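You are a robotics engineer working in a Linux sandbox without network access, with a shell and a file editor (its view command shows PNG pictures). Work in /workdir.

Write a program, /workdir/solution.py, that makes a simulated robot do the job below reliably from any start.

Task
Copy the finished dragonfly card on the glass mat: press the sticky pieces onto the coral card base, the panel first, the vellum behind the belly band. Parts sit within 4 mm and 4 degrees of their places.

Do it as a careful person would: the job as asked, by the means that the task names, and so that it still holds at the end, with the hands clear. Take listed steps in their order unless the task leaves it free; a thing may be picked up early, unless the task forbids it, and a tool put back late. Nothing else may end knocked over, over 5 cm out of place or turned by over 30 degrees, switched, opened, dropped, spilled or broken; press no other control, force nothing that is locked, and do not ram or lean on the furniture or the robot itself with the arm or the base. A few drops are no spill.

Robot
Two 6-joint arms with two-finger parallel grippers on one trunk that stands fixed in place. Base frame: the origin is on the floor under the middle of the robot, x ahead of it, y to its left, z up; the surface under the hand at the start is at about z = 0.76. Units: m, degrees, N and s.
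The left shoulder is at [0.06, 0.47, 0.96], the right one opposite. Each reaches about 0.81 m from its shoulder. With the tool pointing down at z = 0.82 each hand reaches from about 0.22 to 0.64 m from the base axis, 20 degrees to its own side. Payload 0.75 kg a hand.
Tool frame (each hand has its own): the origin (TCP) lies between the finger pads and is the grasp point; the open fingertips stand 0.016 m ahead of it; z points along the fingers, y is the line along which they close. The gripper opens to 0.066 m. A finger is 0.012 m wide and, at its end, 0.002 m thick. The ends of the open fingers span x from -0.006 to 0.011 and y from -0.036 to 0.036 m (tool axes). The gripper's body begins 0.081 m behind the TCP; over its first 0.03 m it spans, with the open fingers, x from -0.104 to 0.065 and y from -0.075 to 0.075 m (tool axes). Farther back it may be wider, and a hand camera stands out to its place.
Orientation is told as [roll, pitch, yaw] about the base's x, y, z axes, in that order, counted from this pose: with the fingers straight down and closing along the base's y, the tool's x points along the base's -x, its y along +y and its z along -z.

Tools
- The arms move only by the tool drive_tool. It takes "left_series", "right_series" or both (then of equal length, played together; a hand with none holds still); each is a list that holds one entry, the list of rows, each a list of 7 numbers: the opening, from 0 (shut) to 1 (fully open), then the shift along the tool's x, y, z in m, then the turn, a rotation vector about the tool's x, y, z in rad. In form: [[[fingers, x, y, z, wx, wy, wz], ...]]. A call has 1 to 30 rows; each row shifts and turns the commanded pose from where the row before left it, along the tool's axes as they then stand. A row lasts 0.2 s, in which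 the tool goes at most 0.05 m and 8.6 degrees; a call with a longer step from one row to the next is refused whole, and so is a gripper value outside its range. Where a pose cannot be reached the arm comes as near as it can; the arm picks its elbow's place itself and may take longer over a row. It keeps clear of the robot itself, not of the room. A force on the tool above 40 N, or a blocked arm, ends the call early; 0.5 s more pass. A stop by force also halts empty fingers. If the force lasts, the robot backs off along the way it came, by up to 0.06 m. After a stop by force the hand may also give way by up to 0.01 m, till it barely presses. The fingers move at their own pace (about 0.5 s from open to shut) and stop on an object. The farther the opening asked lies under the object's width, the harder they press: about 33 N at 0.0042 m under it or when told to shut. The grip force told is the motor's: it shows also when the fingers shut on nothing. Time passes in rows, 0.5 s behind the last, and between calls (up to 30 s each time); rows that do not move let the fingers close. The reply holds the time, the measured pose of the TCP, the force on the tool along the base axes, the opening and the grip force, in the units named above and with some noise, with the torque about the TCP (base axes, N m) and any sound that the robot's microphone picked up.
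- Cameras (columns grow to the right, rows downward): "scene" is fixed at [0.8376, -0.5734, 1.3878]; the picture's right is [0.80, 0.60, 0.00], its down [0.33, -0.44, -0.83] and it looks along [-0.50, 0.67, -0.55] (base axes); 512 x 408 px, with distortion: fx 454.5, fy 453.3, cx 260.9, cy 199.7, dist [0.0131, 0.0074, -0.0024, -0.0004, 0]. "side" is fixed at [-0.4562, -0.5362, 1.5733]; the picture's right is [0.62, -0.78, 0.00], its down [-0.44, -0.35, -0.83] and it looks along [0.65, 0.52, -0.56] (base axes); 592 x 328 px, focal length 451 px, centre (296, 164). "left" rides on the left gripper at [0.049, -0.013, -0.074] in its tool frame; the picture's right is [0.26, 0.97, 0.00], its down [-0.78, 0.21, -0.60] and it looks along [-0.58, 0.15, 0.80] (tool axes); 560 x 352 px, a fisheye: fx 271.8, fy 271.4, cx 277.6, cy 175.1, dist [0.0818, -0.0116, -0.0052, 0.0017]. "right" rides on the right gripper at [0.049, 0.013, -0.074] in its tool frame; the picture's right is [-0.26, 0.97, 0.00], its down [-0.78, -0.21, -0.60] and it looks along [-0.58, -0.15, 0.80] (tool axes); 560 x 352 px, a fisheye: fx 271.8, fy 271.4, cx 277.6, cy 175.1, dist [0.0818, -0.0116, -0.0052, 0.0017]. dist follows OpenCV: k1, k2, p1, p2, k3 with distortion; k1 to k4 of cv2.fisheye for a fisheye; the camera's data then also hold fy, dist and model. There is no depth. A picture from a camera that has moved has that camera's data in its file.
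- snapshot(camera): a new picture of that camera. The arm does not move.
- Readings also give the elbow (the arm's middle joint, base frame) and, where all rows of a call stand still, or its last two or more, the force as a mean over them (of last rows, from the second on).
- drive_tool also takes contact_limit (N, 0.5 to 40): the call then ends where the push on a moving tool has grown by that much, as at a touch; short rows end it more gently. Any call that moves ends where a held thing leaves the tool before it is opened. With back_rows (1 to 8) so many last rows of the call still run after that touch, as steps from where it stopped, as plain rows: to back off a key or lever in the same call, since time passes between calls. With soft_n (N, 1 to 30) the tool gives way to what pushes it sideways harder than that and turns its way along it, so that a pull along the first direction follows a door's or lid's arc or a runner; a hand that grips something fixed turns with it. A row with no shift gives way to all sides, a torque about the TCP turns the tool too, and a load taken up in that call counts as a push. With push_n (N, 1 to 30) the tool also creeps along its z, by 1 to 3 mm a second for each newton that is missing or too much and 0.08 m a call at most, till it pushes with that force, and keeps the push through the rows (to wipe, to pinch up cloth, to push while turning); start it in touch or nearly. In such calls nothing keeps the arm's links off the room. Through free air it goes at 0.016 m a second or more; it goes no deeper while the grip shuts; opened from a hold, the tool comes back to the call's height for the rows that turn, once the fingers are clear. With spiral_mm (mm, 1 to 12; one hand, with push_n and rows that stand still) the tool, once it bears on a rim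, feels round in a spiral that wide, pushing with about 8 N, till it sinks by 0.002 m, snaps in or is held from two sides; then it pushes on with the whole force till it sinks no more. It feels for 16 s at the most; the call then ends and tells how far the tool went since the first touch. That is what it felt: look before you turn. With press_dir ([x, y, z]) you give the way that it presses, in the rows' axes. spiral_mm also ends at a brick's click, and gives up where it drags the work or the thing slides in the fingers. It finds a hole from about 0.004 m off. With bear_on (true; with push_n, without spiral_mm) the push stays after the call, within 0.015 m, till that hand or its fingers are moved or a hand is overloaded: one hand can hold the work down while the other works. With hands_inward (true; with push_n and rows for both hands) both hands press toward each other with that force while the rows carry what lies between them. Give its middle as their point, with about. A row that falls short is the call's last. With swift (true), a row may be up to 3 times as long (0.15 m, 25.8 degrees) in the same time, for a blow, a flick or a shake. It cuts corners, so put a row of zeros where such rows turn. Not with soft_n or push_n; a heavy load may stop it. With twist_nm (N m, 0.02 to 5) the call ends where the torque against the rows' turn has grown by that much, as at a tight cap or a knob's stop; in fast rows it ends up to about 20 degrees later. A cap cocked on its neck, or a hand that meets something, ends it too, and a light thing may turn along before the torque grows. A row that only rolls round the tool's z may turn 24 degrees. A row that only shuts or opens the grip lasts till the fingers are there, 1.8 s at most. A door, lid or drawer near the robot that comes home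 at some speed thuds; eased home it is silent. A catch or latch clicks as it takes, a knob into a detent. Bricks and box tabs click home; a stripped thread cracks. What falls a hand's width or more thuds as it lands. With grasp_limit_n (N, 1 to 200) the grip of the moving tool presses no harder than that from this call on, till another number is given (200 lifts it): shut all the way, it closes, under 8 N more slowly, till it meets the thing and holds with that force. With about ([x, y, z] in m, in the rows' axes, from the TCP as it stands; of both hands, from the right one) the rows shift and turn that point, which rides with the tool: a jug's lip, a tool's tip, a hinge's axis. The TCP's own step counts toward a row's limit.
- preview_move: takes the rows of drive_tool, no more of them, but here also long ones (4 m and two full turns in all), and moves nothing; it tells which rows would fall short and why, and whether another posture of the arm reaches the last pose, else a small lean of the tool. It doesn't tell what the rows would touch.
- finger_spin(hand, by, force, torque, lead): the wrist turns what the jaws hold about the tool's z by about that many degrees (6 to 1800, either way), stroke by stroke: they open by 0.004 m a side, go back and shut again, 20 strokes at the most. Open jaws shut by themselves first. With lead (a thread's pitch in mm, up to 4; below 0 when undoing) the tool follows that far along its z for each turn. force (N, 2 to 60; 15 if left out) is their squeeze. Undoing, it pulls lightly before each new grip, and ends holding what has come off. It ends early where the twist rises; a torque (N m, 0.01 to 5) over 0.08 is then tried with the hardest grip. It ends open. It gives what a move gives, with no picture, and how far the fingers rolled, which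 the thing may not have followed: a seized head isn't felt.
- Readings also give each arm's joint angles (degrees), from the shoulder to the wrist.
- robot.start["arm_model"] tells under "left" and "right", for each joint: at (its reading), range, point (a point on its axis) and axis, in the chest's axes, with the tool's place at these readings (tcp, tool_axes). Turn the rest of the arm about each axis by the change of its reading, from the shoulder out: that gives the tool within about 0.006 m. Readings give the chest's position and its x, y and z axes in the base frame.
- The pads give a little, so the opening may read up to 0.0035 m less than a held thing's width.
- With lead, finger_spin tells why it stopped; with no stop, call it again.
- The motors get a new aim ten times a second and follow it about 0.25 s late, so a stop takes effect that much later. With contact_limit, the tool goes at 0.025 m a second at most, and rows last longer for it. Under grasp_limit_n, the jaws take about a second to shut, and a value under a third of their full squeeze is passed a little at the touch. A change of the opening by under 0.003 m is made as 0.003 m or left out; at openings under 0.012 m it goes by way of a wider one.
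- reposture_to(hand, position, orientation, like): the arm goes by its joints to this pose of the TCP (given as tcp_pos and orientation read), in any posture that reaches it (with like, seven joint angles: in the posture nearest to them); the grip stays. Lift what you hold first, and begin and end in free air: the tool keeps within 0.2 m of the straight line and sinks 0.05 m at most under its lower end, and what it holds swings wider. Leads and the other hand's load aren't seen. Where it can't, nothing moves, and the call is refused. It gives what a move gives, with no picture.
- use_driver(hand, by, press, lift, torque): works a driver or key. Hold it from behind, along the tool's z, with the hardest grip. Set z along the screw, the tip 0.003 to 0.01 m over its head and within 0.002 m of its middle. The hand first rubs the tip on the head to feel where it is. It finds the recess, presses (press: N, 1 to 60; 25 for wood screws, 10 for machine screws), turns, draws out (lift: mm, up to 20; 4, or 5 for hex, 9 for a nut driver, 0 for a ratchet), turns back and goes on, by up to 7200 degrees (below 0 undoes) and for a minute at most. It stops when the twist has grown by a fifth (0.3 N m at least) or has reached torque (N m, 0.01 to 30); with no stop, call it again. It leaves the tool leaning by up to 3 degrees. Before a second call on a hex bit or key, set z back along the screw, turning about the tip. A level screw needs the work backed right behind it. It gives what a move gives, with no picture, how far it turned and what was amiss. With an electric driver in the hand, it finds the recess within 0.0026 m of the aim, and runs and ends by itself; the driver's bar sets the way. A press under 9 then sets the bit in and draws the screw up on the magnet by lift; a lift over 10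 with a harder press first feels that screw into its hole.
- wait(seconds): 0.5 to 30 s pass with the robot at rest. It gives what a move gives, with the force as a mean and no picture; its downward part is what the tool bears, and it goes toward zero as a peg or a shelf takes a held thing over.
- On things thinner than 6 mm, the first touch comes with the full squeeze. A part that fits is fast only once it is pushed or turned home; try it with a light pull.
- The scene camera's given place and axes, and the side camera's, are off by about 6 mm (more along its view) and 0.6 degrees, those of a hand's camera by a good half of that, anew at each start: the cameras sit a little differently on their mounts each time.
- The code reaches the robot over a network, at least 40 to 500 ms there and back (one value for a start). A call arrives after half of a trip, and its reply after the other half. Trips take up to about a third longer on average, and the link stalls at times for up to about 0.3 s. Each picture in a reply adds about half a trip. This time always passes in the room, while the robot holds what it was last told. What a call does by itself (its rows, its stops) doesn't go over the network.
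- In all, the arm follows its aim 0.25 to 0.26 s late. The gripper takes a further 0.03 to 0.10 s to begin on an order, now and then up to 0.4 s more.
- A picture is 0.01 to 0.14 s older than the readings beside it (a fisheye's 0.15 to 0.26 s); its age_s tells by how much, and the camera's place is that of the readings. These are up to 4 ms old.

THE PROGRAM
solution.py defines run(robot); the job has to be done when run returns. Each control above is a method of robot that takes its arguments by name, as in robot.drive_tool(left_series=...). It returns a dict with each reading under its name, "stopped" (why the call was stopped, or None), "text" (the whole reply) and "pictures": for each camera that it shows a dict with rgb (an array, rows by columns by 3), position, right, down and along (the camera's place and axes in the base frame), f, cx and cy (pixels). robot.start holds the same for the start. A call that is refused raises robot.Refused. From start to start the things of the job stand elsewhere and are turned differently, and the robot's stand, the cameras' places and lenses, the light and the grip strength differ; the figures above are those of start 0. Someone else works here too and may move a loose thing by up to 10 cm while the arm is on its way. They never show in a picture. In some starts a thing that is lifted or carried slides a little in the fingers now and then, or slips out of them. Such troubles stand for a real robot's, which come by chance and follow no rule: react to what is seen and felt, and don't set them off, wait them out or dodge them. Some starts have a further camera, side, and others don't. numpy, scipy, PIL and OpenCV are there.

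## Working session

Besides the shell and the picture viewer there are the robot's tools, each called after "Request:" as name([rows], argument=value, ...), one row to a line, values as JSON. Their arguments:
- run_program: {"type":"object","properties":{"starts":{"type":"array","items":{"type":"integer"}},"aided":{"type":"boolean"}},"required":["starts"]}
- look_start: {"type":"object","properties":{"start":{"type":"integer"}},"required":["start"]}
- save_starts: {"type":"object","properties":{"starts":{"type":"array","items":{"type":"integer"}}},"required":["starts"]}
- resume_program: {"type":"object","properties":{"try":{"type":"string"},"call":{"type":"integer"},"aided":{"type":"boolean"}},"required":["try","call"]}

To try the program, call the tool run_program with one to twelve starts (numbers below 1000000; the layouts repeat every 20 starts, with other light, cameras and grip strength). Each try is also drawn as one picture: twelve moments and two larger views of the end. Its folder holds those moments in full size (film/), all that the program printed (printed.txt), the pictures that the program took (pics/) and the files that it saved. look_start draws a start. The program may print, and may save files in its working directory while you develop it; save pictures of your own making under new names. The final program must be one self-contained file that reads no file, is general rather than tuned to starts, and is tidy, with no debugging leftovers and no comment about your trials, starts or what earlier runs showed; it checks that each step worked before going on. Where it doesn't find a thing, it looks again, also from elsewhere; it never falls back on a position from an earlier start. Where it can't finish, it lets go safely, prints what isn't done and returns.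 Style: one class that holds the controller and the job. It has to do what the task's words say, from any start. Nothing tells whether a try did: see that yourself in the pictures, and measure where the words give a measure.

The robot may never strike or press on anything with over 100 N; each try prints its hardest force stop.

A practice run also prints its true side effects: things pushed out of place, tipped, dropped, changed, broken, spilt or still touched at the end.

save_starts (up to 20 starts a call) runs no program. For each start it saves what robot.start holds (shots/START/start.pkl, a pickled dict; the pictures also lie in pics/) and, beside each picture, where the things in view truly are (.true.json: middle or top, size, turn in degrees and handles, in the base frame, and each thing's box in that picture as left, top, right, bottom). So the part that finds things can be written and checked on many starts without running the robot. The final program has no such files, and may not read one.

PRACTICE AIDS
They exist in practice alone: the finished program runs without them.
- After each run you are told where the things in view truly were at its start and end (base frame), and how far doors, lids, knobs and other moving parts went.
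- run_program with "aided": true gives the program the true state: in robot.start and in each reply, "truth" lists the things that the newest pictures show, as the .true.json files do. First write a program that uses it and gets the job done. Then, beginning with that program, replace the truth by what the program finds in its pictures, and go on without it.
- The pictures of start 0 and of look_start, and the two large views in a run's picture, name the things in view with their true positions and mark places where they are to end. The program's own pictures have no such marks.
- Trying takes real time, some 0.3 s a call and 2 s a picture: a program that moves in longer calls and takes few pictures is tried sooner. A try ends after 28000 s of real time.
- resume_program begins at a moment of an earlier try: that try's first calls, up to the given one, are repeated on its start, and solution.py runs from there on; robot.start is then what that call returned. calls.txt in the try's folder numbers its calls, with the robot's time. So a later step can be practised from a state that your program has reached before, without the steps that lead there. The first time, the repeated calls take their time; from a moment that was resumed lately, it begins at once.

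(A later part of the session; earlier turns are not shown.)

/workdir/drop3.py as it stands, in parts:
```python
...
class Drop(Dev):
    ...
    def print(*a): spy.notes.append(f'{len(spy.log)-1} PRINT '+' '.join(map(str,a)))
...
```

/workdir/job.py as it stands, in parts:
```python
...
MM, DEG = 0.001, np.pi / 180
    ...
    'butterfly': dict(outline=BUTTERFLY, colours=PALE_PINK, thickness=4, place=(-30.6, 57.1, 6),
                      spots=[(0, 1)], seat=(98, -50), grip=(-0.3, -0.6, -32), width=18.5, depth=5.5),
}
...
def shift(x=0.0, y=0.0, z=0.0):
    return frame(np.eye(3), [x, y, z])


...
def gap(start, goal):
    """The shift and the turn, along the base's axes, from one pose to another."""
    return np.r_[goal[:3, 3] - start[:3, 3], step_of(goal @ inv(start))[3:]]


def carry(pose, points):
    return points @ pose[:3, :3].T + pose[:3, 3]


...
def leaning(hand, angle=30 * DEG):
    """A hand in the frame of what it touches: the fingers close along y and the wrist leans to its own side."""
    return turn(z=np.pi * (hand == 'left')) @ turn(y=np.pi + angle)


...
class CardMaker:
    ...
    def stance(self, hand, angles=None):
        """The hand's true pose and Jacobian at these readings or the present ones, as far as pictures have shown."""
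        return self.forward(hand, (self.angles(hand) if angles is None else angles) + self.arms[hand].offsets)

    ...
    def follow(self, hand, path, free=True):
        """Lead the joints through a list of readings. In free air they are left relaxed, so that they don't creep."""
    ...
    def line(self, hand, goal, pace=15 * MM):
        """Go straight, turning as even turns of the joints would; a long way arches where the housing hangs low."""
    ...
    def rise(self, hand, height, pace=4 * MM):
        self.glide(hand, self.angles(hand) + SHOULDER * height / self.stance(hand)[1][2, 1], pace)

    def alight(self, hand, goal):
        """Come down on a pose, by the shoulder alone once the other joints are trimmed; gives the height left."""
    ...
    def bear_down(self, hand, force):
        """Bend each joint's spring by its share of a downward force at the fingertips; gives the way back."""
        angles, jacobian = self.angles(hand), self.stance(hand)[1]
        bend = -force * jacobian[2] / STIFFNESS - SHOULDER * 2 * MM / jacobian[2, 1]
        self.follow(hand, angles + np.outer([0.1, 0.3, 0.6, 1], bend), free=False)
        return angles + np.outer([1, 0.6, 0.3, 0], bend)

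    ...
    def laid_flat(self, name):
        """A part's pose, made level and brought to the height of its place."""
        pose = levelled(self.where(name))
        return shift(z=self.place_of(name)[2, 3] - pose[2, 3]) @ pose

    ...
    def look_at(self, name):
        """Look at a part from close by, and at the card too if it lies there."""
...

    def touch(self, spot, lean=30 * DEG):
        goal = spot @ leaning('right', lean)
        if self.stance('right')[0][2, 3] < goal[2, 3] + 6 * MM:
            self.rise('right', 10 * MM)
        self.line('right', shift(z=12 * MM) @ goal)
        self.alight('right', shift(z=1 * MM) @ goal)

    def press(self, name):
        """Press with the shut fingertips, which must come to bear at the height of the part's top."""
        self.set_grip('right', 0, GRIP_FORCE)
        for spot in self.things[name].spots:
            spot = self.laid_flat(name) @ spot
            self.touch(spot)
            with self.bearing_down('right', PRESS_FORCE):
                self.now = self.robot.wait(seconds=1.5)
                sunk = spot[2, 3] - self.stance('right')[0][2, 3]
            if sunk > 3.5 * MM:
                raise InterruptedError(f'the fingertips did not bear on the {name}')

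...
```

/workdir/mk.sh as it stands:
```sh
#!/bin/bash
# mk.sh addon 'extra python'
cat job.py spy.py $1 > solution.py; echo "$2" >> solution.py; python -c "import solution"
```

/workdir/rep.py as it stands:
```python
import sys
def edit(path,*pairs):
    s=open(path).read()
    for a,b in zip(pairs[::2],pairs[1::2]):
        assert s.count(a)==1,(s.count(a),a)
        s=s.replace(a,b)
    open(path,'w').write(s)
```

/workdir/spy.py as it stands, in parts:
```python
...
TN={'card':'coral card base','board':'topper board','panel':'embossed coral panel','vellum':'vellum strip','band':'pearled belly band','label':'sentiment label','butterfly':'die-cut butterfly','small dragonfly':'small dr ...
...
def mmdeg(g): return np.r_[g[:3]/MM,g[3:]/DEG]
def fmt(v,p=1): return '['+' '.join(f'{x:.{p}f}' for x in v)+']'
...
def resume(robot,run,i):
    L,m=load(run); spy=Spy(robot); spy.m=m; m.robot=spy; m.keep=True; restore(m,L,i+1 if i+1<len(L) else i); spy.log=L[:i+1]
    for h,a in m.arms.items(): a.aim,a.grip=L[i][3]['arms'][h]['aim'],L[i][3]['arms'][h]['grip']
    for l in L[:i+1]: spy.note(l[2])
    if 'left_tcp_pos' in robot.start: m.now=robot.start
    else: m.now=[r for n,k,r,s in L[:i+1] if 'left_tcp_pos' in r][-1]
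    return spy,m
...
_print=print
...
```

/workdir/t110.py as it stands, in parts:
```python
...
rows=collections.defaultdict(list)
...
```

```bash
cd /workdir; cat > e40.py <<'E'

def run(robot):
    spy,m=resume(robot,'064_start129',437)
    def truth(tag):
        m.robot.snapshot(camera='scene')
        _print(tag,[(n[:5],spy.truth[TN[n]]['centre'],spy.truth[TN[n]]['yaw'],spy.truth[TN[n]]['tilt']) for n in ('card','panel','butterfly')])
    try:
        truth('before')
        spot=m.laid_flat('butterfly')@m.things['butterfly'].spots[0]@shift(OFF[0]*MM,OFF[1]*MM)
        m.touch(spot)
        truth('touched')
        for F in FORCES:
            back=m.bear_down('right',F)
            m.now=m.robot.wait(seconds=1.5)
            _print(F,fmt(mmdeg(gap(spot@leaning('right'),m.stance('right')[0]))),m.now.get('right_mean force'))
            truth('bearing')
            m.follow('right',back,free=False)
            truth('eased')
        m.rise('right',12*MM)
        m.look_at('butterfly')
        truth('end')
    finally:
        _print('\n'.join(spy.notes))
E
./mk.sh e40.py "OFF=(0,0); FORCES=[8]"
```

```text
(no output)
```

Request:
resume_program(try="064_start129", call=437, aided=true)

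```text
start 129: the program ran to its end; ended at 866 s after 20 calls; force stops 0; side effects: none; picture: runs/065_start129/film.png
truly, at the start (base frame, m): embossed coral panel middle [0.378, 0.287, 0.799], turned -90.0 degrees; vellum strip middle [0.29, -0.133, 0.782], turned -88.0 degrees; pearled belly band middle [0.345, -0.131, 0.783], turned -88.0 degrees; sentiment label middle [0.403, -0.183, 0.783], turned -88.0 degrees; die-cut butterfly middle [0.32, -0.23, 0.784], turned -88.0 degrees; small dragonfly middle [0.451, -0.179, 0.784], turned -88.0 degrees; large dragonfly middle [0.419, -0.076, 0.784], turned -88.0 degrees; coral card base middle [0.385, 0.1, 0.777], turned -90.0 degrees; card platform middle [0.385, 0.1, 0.769], turned -90.0 degrees; topper board middle [0.365, -0.13, 0.771], turned -88.0 degrees; panel board middle [0.378, 0.287, 0.779], turned -90.0 degrees; yellow blending tool middle [0.56, -0.255, 0.796], turned -90.0 degrees; pink dye pad lid middle [0.589, -0.107, 0.778], turned -66.0 degrees; pink dye ink pad middle [0.589, -0.107, 0.773], turned -66.0 degrees; coral dye pad lid middle [0.606, -0.144, 0.778], turned -66.0 degrees; coral dye ink pad middle [0.606, -0.144, 0.773], turned -66.0 degrees
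truly, at the end (base frame, m): embossed coral panel middle [0.385, 0.097, 0.779], turned -90.0 degrees; vellum strip middle [0.339, 0.097, 0.78], turned -90.0 degrees; pearled belly band middle [0.34, 0.098, 0.781], turned -90.0 degrees; sentiment label middle [0.433, 0.063, 0.781], turned -89.0 degrees; die-cut butterfly middle [0.441, 0.128, 0.782], turned -88.0 degrees; small dragonfly middle [0.396, 0.066, 0.782], turned -89.0 degrees; large dragonfly middle [0.357, 0.126, 0.783], turned -90.0 degrees; coral card base middle [0.385, 0.098, 0.777], turned -90.0 degrees; card platform middle [0.385, 0.099, 0.769], turned -90.0 degrees; panel board middle [0.378, 0.287, 0.779], turned -90.0 degrees; orange card flap middle [0.635, 0.025, 0.768], turned to -0.0 degrees (shut 0.0, open 178.0); glass craft mat middle [0.695, 0.097, 0.763], turned -90.0 degrees; dragonfly greeting card front middle [0.696, 0.149, 0.771], turned to -0.0 degrees (shut 0.0, open 178.0); dragonfly greeting card middle [0.696, 0.149, 0.769], turned -85.0 degrees; topper board middle [0.365, -0.13, 0.771], turned -88.0 degrees; orange greeting card middle [0.677, 0.012, 0.767], turned -111.0 degrees
truly, parts that move: leaf folder flap turns from 0 (shut) to 178 (open) degrees: -0 at the start, -0 to -0 on the way, -0 at the end; flower folder flap turns from 0 (shut) to 178 (open) degrees: -0 at the start, -0 to -0 on the way, -0 at the end; orange card flap turns from 0 (shut) to 178 (open) degrees: -0 at the start, -0 to -0 on the way, -0 at the end; peach card blank front turns from 0 (shut) to 178 (open) degrees: 2.4 at the start, 2.4 to 2.4 on the way, 2.4 at the end; dragonfly greeting card front turns from 0 (shut) to 178 (open) degrees: -0 at the start, -0 to -0 on the way, -0 at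 the end
before [('card', [0.385, 0.098, 0.777], -90.0, 0), ('panel', [0.385, 0.097, 0.779], -90.0, 0), ('butte', [0.441, 0.129, 0.782], -89.0, 0)]
touched [('card', [0.385, 0.098, 0.777], -90.0, 0), ('panel', [0.385, 0.097, 0.779], -90.0, 0), ('butte', [0.441, 0.129, 0.782], -89.0, 0)]
8 [0.1 -5.1 -0.7 7.0 -8.6 0.8] [-4.85, -4.65, 18.21]
bearing [('card', [0.385, 0.098, 0.777], -90.0, 0), ('panel', [0.385, 0.097, 0.779], -90.0, 0), ('butte', [0.441, 0.127, 0.782], -88.0, 19)]
eased [('card', [0.385, 0.098, 0.777], -90.0, 0), ('panel', [0.385, 0.097, 0.779], -90.0, 0), ('butte', [0.441, 0.128, 0.782], -88.0, 0)]
end [('card', [0.385, 0.098, 0.777], -90.0, 0), ('panel', [0.385, 0.097, 0.779], -90.0, 0), ('butte', [0.441, 0.128, 0.782], -88.0, 0)]
446   alight 7 [0.2 -2.6 0.1 8.0 -7.4 -0.0] 0.00010546292345681163
455   grip r 66.0 -> 0.0661 0.2
456   fit r card ok 0.86 [387.2 99.4 777.8 0.0 0.0 -89.4] d [-0.2 0.1 -0.0 -0.0 0.0 -0.0] T[0.385, 0.098, 0.777] -90.0 t0
456   fit r butterfly ok 1.00 [443.2 129.7 784.4 -0.0 0.1 -87.8] d [0.9 0.1 0.3 0.0 0.0 0.6] T[0.441, 0.128, 0.782] -88.0 t0
```

```bash
cd /workdir; cat > e41.py <<'E'

def run(robot):
    spy,m=resume(robot,'064_start129',437)
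    def truth(tag):
        m.robot.snapshot(camera='scene')
        _print('   ',tag,[(spy.truth[TN[n]]['centre'],spy.truth[TN[n]]['yaw'],spy.truth[TN[n]]['tilt']) for n in (NAME,)])
    try:
        for NAME,OFF,F in PLAN:
            mid=m.laid_flat(NAME)
            spot=mid@shift(OFF[0]*MM,OFF[1]*MM)
            m.touch(spot)
            a=fmt(carry(inv(mid),m.stance('right')[0][:3,3])/MM)
            back=m.bear_down('right',F)
            m.now=m.robot.wait(seconds=1.5)
            _print(NAME,OFF,F,a,'->',fmt(carry(inv(mid),m.stance('right')[0][:3,3])/MM),m.now.get('right_mean force'))
            truth('bearing')
            m.follow('right',back,free=False)
            m.rise('right',12*MM)
        truth('end')
    finally:
        pass
E
./mk.sh e41.py "B='butterfly'; PLAN=[(B,(-2.5,0),8),(B,(2,0),8),(B,(4,0),8),(B,(-5,0),8),(B,(-7,0),8),(B,(-1,3),8),(B,(-1,5),8),(B,(-1,-3),8),(B,(-1,-5),8)]"
```

```text
(no output)
```

Request:
resume_program(try="064_start129", call=437, aided=true)

```text
start 129: the program ran to its end; ended at 1019 s after 100 calls; force stops 0; side effects: none; picture: runs/066_start129/film.png
truly, at the start (base frame, m): embossed coral panel middle [0.378, 0.287, 0.799], turned -90.0 degrees; vellum strip middle [0.29, -0.133, 0.782], turned -88.0 degrees; pearled belly band middle [0.345, -0.131, 0.783], turned -88.0 degrees; sentiment label middle [0.403, -0.183, 0.783], turned -88.0 degrees; die-cut butterfly middle [0.32, -0.23, 0.784], turned -88.0 degrees; small dragonfly middle [0.451, -0.179, 0.784], turned -88.0 degrees; large dragonfly middle [0.419, -0.076, 0.784], turned -88.0 degrees; coral card base middle [0.385, 0.1, 0.777], turned -90.0 degrees; card platform middle [0.385, 0.1, 0.769], turned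 -90.0 degrees; topper board middle [0.365, -0.13, 0.771], turned -88.0 degrees; panel board middle [0.378, 0.287, 0.779], turned -90.0 degrees; yellow blending tool middle [0.56, -0.255, 0.796], turned -90.0 degrees; pink dye pad lid middle [0.589, -0.107, 0.778], turned -66.0 degrees; pink dye ink pad middle [0.589, -0.107, 0.773], turned -66.0 degrees; coral dye pad lid middle [0.606, -0.144, 0.778], turned -66.0 degrees; coral dye ink pad middle [0.606, -0.144, 0.773], turned -66.0 degrees
truly, at the end (base frame, m): embossed coral panel middle [0.384, 0.096, 0.779], turned -90.0 degrees; vellum strip middle [0.339, 0.096, 0.78], turned -90.0 degrees; pearled belly band middle [0.34, 0.098, 0.781], turned -90.0 degrees; sentiment label middle [0.432, 0.062, 0.781], turned -90.0 degrees; die-cut butterfly middle [0.442, 0.125, 0.782], turned -89.0 degrees; small dragonfly middle [0.396, 0.065, 0.782], turned -90.0 degrees; large dragonfly middle [0.357, 0.126, 0.783], turned -90.0 degrees; coral card base middle [0.385, 0.097, 0.777], turned -90.0 degrees; card platform middle [0.385, 0.098, 0.769], turned -90.0 degrees; panel board middle [0.378, 0.287, 0.779], turned -90.0 degrees; orange card flap middle [0.635, 0.025, 0.768], turned to -0.0 degrees (shut 0.0, open 178.0); glass craft mat middle [0.695, 0.097, 0.763], turned -90.0 degrees; dragonfly greeting card front middle [0.696, 0.149, 0.771], turned to -0.0 degrees (shut 0.0, open 178.0); dragonfly greeting card middle [0.696, 0.149, 0.769], turned -85.0 degrees; topper board middle [0.365, -0.13, 0.771], turned -88.0 degrees; orange greeting card middle [0.677, 0.012, 0.767], turned -111.0 degrees
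truly, parts that move: orange card flap turns from 0 (shut) to 178 (open) degrees: -0 at the start, -0 to -0 on the way, -0 at the end; dragonfly greeting card front turns from 0 (shut) to 178 (open) degrees: -0 at the start, -0 to -0 on the way, -0 at the end
butterfly (-2.5, 0) 8 [-1.6 0.2 0.8] -> [-0.9 -0.0 -0.0] [11.11, 15.38, 17.6]
    bearing [([0.441, 0.128, 0.781], -89.0, 1)]
butterfly (2, 0) 8 [0.7 2.1 0.9] -> [1.5 1.8 0.2] [3.46, 6.8, 16.42]
    bearing [([0.441, 0.128, 0.782], -89.0, 0)]
butterfly (4, 0) 8 [2.2 1.0 0.6] -> [2.7 1.0 0.1] [4.86, 8.26, 18.26]
    bearing [([0.441, 0.128, 0.782], -89.0, 0)]
butterfly (-5, 0) 8 [-5.3 -1.1 1.5] -> [-4.0 -1.4 -0.2] [-7.19, -5.89, 17.41]
    bearing [([0.441, 0.128, 0.782], -88.0, 3)]
butterfly (-7, 0) 8 [-6.9 0.8 1.5] -> [-6.1 0.5 0.2] [-7.65, -7.68, 19.53]
    bearing [([0.441, 0.127, 0.782], -88.0, 0)]
butterfly (-1, 3) 8 [-1.4 2.2 0.6] -> [-1.0 2.0 0.2] [4.24, 6.54, 18.33]
    bearing [([0.441, 0.127, 0.782], -88.0, 0)]
butterfly (-1, 5) 8 [-0.2 4.4 1.3] -> [0.8 4.8 0.5] [6.71, 10.51, 18.57]
    bearing [([0.441, 0.127, 0.782], -88.0, 0)]
butterfly (-1, -3) 8 [-0.9 -3.7 1.0] -> [0.1 -4.0 -0.2] [1.08, 4.15, 16.71]
    bearing [([0.44, 0.127, 0.782], -88.0, 5)]
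butterfly (-1, -5) 8 [0.4 -5.1 0.5] -> [2.4 -5.4 -0.8] [-7.9, -7.27, 18.37]
    bearing [([0.441, 0.125, 0.782], -88.0, 13)]
    end [([0.442, 0.125, 0.782], -89.0, 0)]
```

```bash
cd /workdir; cat >> t110.py <<'E'
print()
for n in ('butterfly','small dragonfly','label','large dragonfly'):
    r=[x for x in rows[n] if int(x[0][:3])>=58]
    a=np.array([(-x[1][1],x[1][0]) for x in r]); b=np.array([(-x[2][1],x[2][0]) for x in r])
    print(n,len(r),'touch',a.mean(0).round(1),a.std(0).round(1),'slide',b.mean(0).round(1),b.std(0).round(1),'tot x',np.percentile((a+b)[:,0],[0,10,50,90,100]).round(1),'miss>2',(np.linalg.norm(a,axis=1)>2).mean().round(2),'>1.7',(np.linalg.norm(a,axis=1)>1.7).mean().round(2))
E
python3 t110.py | tail -4
cat > ed15.py <<'E'
from rep import edit
edit('job.py','''    def touch(self, spot, lean=30 * DEG):
        goal = spot @ leaning('right', lean)
        if self.stance('right')[0][2, 3] < goal[2, 3] + 6 * MM:
            self.rise('right', 10 * MM)
        self.line('right', shift(z=12 * MM) @ goal)
        self.alight('right', shift(z=1 * MM) @ goal)
''','''    def touch(self, spot, lean=30 * DEG, tries=1):
        """Bring the fingertips down to a spot, and again if they come to rest beside it."""
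        goal = spot @ leaning('right', lean)
        for _ in range(tries):
            if self.stance('right')[0][2, 3] < goal[2, 3] + 6 * MM:
                self.rise('right', 10 * MM)
            self.line('right', shift(z=12 * MM) @ goal)
            self.alight('right', shift(z=1 * MM) @ goal)
            if norm(gap(goal, self.stance('right')[0])[:2]) < 1.8 * MM:
                break
''','''        for spot in self.things[name].spots:
            spot = self.laid_flat(name) @ spot
            self.touch(spot)
''','''        spots = self.things[name].spots
        for spot in spots:
            # Under load the fingertips slide toward the wrist, and a topper rocks if it is pressed beside its pad.
            spot = self.laid_flat(name) @ spot @ shift(x=-2 * MM)
            self.touch(spot, tries=4 if len(spots) == 1 else 1)
''')
E
python3 ed15.py; diff job.py job_v14.py; awk 'length>120' job.py
```

```text
butterfly 33 touch [ 0.1 -0.3] [0.8 0.8] slide [0.8 0.1] [0.5 0.4] tot x [-0.3 -0.1  0.7  2.1  3.5] miss>2 0.03 >1.7 0.18
small dragonfly 34 touch [ 0.1 -0.1] [0.7 1. ] slide [0.6 0. ] [0.4 0.4] tot x [-0.9 -0.2  0.6  1.5  2.4] miss>2 0.06 >1.7 0.12
label 35 touch [0.2 0.1] [1.2 0.8] slide [0.6 0.1] [0.4 0.4] tot x [-2.  -0.7  0.8  2.3  4.3] miss>2 0.23 >1.7 0.26
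large dragonfly 36 touch [0.1 0. ] [0.8 0.8] slide [1.1 0. ] [0.5 0.5] tot x [-1.4 -0.2  1.4  2.1  3.2] miss>2 0.11 >1.7 0.14
1103,1104c1103
<     def touch(self, spot, lean=30 * DEG, tries=1):
<         """Bring the fingertips down to a spot, and again if they come to rest beside it."""
---
>     def touch(self, spot, lean=30 * DEG):
1106,1112c1105,1108
<         for _ in range(tries):
<             if self.stance('right')[0][2, 3] < goal[2, 3] + 6 * MM:
<                 self.rise('right', 10 * MM)
<             self.line('right', shift(z=12 * MM) @ goal)
<             self.alight('right', shift(z=1 * MM) @ goal)
<             if norm(gap(goal, self.stance('right')[0])[:2]) < 1.8 * MM:
<                 break
---
>         if self.stance('right')[0][2, 3] < goal[2, 3] + 6 * MM:
>             self.rise('right', 10 * MM)
>         self.line('right', shift(z=12 * MM) @ goal)
>         self.alight('right', shift(z=1 * MM) @ goal)
1117,1121c1113,1115
<         spots = self.things[name].spots
<         for spot in spots:
<             # Under load the fingertips slide toward the wrist, and a topper rocks if it is pressed beside its pad.
<             spot = self.laid_flat(name) @ spot @ shift(x=-2 * MM)
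<             self.touch(spot, tries=4 if len(spots) == 1 else 1)
---
>         for spot in self.things[name].spots:
>             spot = self.laid_flat(name) @ spot
>             self.touch(spot)
```

```bash
cd /workdir; ./mk.sh e41.py "B='butterfly'; S='small dragonfly'; G='large dragonfly'; L='label'; PLAN=[(B,(-2,1),8),(B,(-8,1),8),(B,(4,1),8),(S,(-3,-1),8),(S,(7,-1),8),(S,(2,3),8),(S,(2,-5),8),(G,(-10,5),8),(G,(2,5),8),(G,(-4,9),8),(G,(-4,1),8),(L,(-1,3.5),8),(L,(-1,-3.5),8)]"
```

```text
(no output)
```

Request:
resume_program(try="064_start129", call=437, aided=true)

```text
start 129: the program ran to its end; ended at 1086 s after 146 calls; force stops 0; side effects: dragonfly card does not stay where it was left; picture: runs/067_start129/film.png
truly, at the start (base frame, m): embossed coral panel middle [0.378, 0.287, 0.799], turned -90.0 degrees; vellum strip middle [0.29, -0.133, 0.782], turned -88.0 degrees; pearled belly band middle [0.345, -0.131, 0.783], turned -88.0 degrees; sentiment label middle [0.403, -0.183, 0.783], turned -88.0 degrees; die-cut butterfly middle [0.32, -0.23, 0.784], turned -88.0 degrees; small dragonfly middle [0.451, -0.179, 0.784], turned -88.0 degrees; large dragonfly middle [0.419, -0.076, 0.784], turned -88.0 degrees; coral card base middle [0.385, 0.1, 0.777], turned -90.0 degrees; card platform middle [0.385, 0.1, 0.769], turned -90.0 degrees; topper board middle [0.365, -0.13, 0.771], turned -88.0 degrees; panel board middle [0.378, 0.287, 0.779], turned -90.0 degrees; yellow blending tool middle [0.56, -0.255, 0.796], turned -90.0 degrees; pink dye pad lid middle [0.589, -0.107, 0.778], turned -66.0 degrees; pink dye ink pad middle [0.589, -0.107, 0.773], turned -66.0 degrees; coral dye pad lid middle [0.606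, -0.144, 0.778], turned -66.0 degrees; coral dye ink pad middle [0.606, -0.144, 0.773], turned -66.0 degrees
truly, at the end (base frame, m): embossed coral panel middle [0.385, 0.096, 0.779], turned -90.0 degrees; vellum strip middle [0.34, 0.096, 0.78], turned -90.0 degrees; pearled belly band middle [0.341, 0.097, 0.781], turned -90.0 degrees; sentiment label middle [0.433, 0.062, 0.781], turned -90.0 degrees; die-cut butterfly middle [0.441, 0.127, 0.782], turned -89.0 degrees; small dragonfly middle [0.397, 0.065, 0.782], turned -90.0 degrees; large dragonfly middle [0.358, 0.123, 0.783], turned -90.0 degrees; coral card base middle [0.385, 0.097, 0.777], turned -90.0 degrees; card platform middle [0.385, 0.097, 0.769], turned -90.0 degrees; topper board middle [0.365, -0.13, 0.771], turned -88.0 degrees; orange card flap middle [0.635, 0.025, 0.768], turned to -0.0 degrees (shut 0.0, open 178.0); pink dye pad lid middle [0.589, -0.107, 0.778], turned -66.0 degrees; pink dye ink pad middle [0.589, -0.107, 0.773], turned -66.0 degrees; panel board middle [0.378, 0.287, 0.779], turned -90.0 degrees; orange greeting card middle [0.677, 0.012, 0.767], turned -111.0 degrees; coral dye pad lid middle [0.606, -0.144, 0.778], turned -66.0 degrees
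truly, parts that move: orange card flap turns from 0 (shut) to 178 (open) degrees: -0 at the start, -0 to -0 on the way, -0 at the end; dragonfly greeting card front turns from 0 (shut) to 178 (open) degrees: -0 at the start, -0 to -0 on the way, -0 at the end
butterfly (-2, 1) 8 [-0.8 2.0 3.2] -> [2.6 2.6 -0.0] [-6.53, -5.53, 13.01]
    bearing [([0.441, 0.128, 0.781], -89.0, 3)]
butterfly (-8, 1) 8 [-7.7 0.7 1.4] -> [-7.0 0.4 0.6] [-8.51, -7.65, 16.24]
    bearing [([0.441, 0.128, 0.782], -89.0, 0)]
butterfly (4, 1) 8 [4.7 -0.6 1.1] -> [7.8 -0.8 -0.9] [-4.82, -4.17, 16.05]
    bearing [([0.441, 0.126, 0.783], -87.0, 22)]
small dragonfly (-3, -1) 8 [-2.4 -3.1 0.6] -> [-2.0 -2.9 0.0] [1.77, 4.88, 19.03]
    bearing [([0.396, 0.066, 0.782], -90.0, 0)]
small dragonfly (7, -1) 8 [7.6 -0.1 0.7] -> [8.4 0.2 0.3] [0.3, 3.52, 19.17]
    bearing [([0.396, 0.066, 0.782], -90.0, 0)]
small dragonfly (2, 3) 8 [1.9 3.1 1.3] -> [2.8 3.1 0.2] [-3.16, -1.18, 18.16]
    bearing [([0.396, 0.066, 0.782], -90.0, 0)]
small dragonfly (2, -5) 8 [2.7 -6.1 0.6] -> [3.2 -5.9 0.2] [-0.75, 1.76, 19.38]
    bearing [([0.396, 0.066, 0.782], -90.0, 0)]
large dragonfly (-10, 5) 8 [-9.8 3.7 1.3] -> [-9.2 3.8 0.2] [-8.31, -9.4, 17.61]
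    bearing [([0.357, 0.126, 0.783], -90.0, 2)]
large dragonfly (2, 5) 8 [2.4 4.3 1.2] -> [2.7 4.1 0.2] [-2.15, 0.64, 18.3]
    bearing [([0.357, 0.125, 0.783], -90.0, 2)]
large dragonfly (-4, 9) 8 [-3.9 8.9 1.0] -> [-2.2 9.5 0.1] [-6.7, -6.98, 18.31]
    bearing [([0.358, 0.124, 0.783], -90.0, 2)]
large dragonfly (-4, 1) 8 [-4.4 1.1 1.3] -> [-3.7 1.4 0.6] [7.72, 14.47, 19.23]
    bearing [([0.357, 0.124, 0.783], -90.0, 2)]
label (-1, 3.5) 8 [-1.6 4.6 0.5] -> [-1.1 5.2 -0.3] [-5.12, -2.9, 17.55]
    bearing [([0.433, 0.062, 0.781], -90.0, 0)]
label (-1, -3.5) 8 [-1.0 -4.4 1.6] -> [0.3 -4.1 -0.2] [-3.45, -0.01, 16.85]
    bearing [([0.433, 0.062, 0.781], -90.0, 0)]
    end [([0.433, 0.062, 0.781], -90.0, 0)]
```

```bash
cd /workdir; cp job_v14.py job.py; cat > ed15.py <<'E'
from rep import edit
edit('job.py','''    def touch(self, spot, lean=30 * DEG):
        goal = spot @ leaning('right', lean)
        if self.stance('right')[0][2, 3] < goal[2, 3] + 6 * MM:
            self.rise('right', 10 * MM)
        self.line('right', shift(z=12 * MM) @ goal)
        self.alight('right', shift(z=1 * MM) @ goal)
''','''    def touch(self, spot, lean=30 * DEG, tries=1):
        """Bring the fingertips just over a spot, and again if they come to rest off it."""
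        goal = shift(z=1 * MM) @ spot @ leaning('right', lean)
        for _ in range(tries):
            if self.stance('right')[0][2, 3] < goal[2, 3] + 5 * MM:
                self.rise('right', 10 * MM)
            self.line('right', shift(z=11 * MM) @ goal)
            self.alight('right', goal)
            if norm(gap(goal, self.stance('right')[0])[:3]) < 2 * MM:
                break
''','''        for spot in self.things[name].spots:
            spot = self.laid_flat(name) @ spot
            self.touch(spot)
''','''        spots = self.things[name].spots
        for spot in spots:
            spot = self.laid_flat(name) @ spot
            # A topper on a single pad rocks if it is pressed beside that pad.
            self.touch(spot, tries=4 if len(spots) == 1 else 1)
''','spots=[(0, 1)], seat=(98, -50)','spots=[(-2.5, 1)], seat=(98, -50)')
E
python3 ed15.py; diff job.py job_v14.py; awk 'length>120' job.py; cp job.py job_v15.py; cp job.py solution.py; python3 -c "import solution"; python3 -m pyflakes solution.py 2>&1 | head
```

```text
79c79
<                       spots=[(-2.5, 1)], seat=(98, -50), grip=(-0.3, -0.6, -32), width=18.5, depth=5.5),
---
>                       spots=[(0, 1)], seat=(98, -50), grip=(-0.3, -0.6, -32), width=18.5, depth=5.5),
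1103,1112c1103,1108
<     def touch(self, spot, lean=30 * DEG, tries=1):
<         """Bring the fingertips just over a spot, and again if they come to rest off it."""
<         goal = shift(z=1 * MM) @ spot @ leaning('right', lean)
<         for _ in range(tries):
<             if self.stance('right')[0][2, 3] < goal[2, 3] + 5 * MM:
<                 self.rise('right', 10 * MM)
<             self.line('right', shift(z=11 * MM) @ goal)
<             self.alight('right', goal)
<             if norm(gap(goal, self.stance('right')[0])[:3]) < 2 * MM:
<                 break
---
>     def touch(self, spot, lean=30 * DEG):
>         goal = spot @ leaning('right', lean)
>         if self.stance('right')[0][2, 3] < goal[2, 3] + 6 * MM:
>             self.rise('right', 10 * MM)
>         self.line('right', shift(z=12 * MM) @ goal)
>         self.alight('right', shift(z=1 * MM) @ goal)
1117,1118c1113
<         spots = self.things[name].spots
<         for spot in spots:
---
>         for spot in self.things[name].spots:
1120,1121c1115
<             # A topper on a single pad rocks if it is pressed beside that pad.
<             self.touch(spot, tries=4 if len(spots) == 1 else 1)
---
>             self.touch(spot)
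python3.13: No module named pyflakes
```

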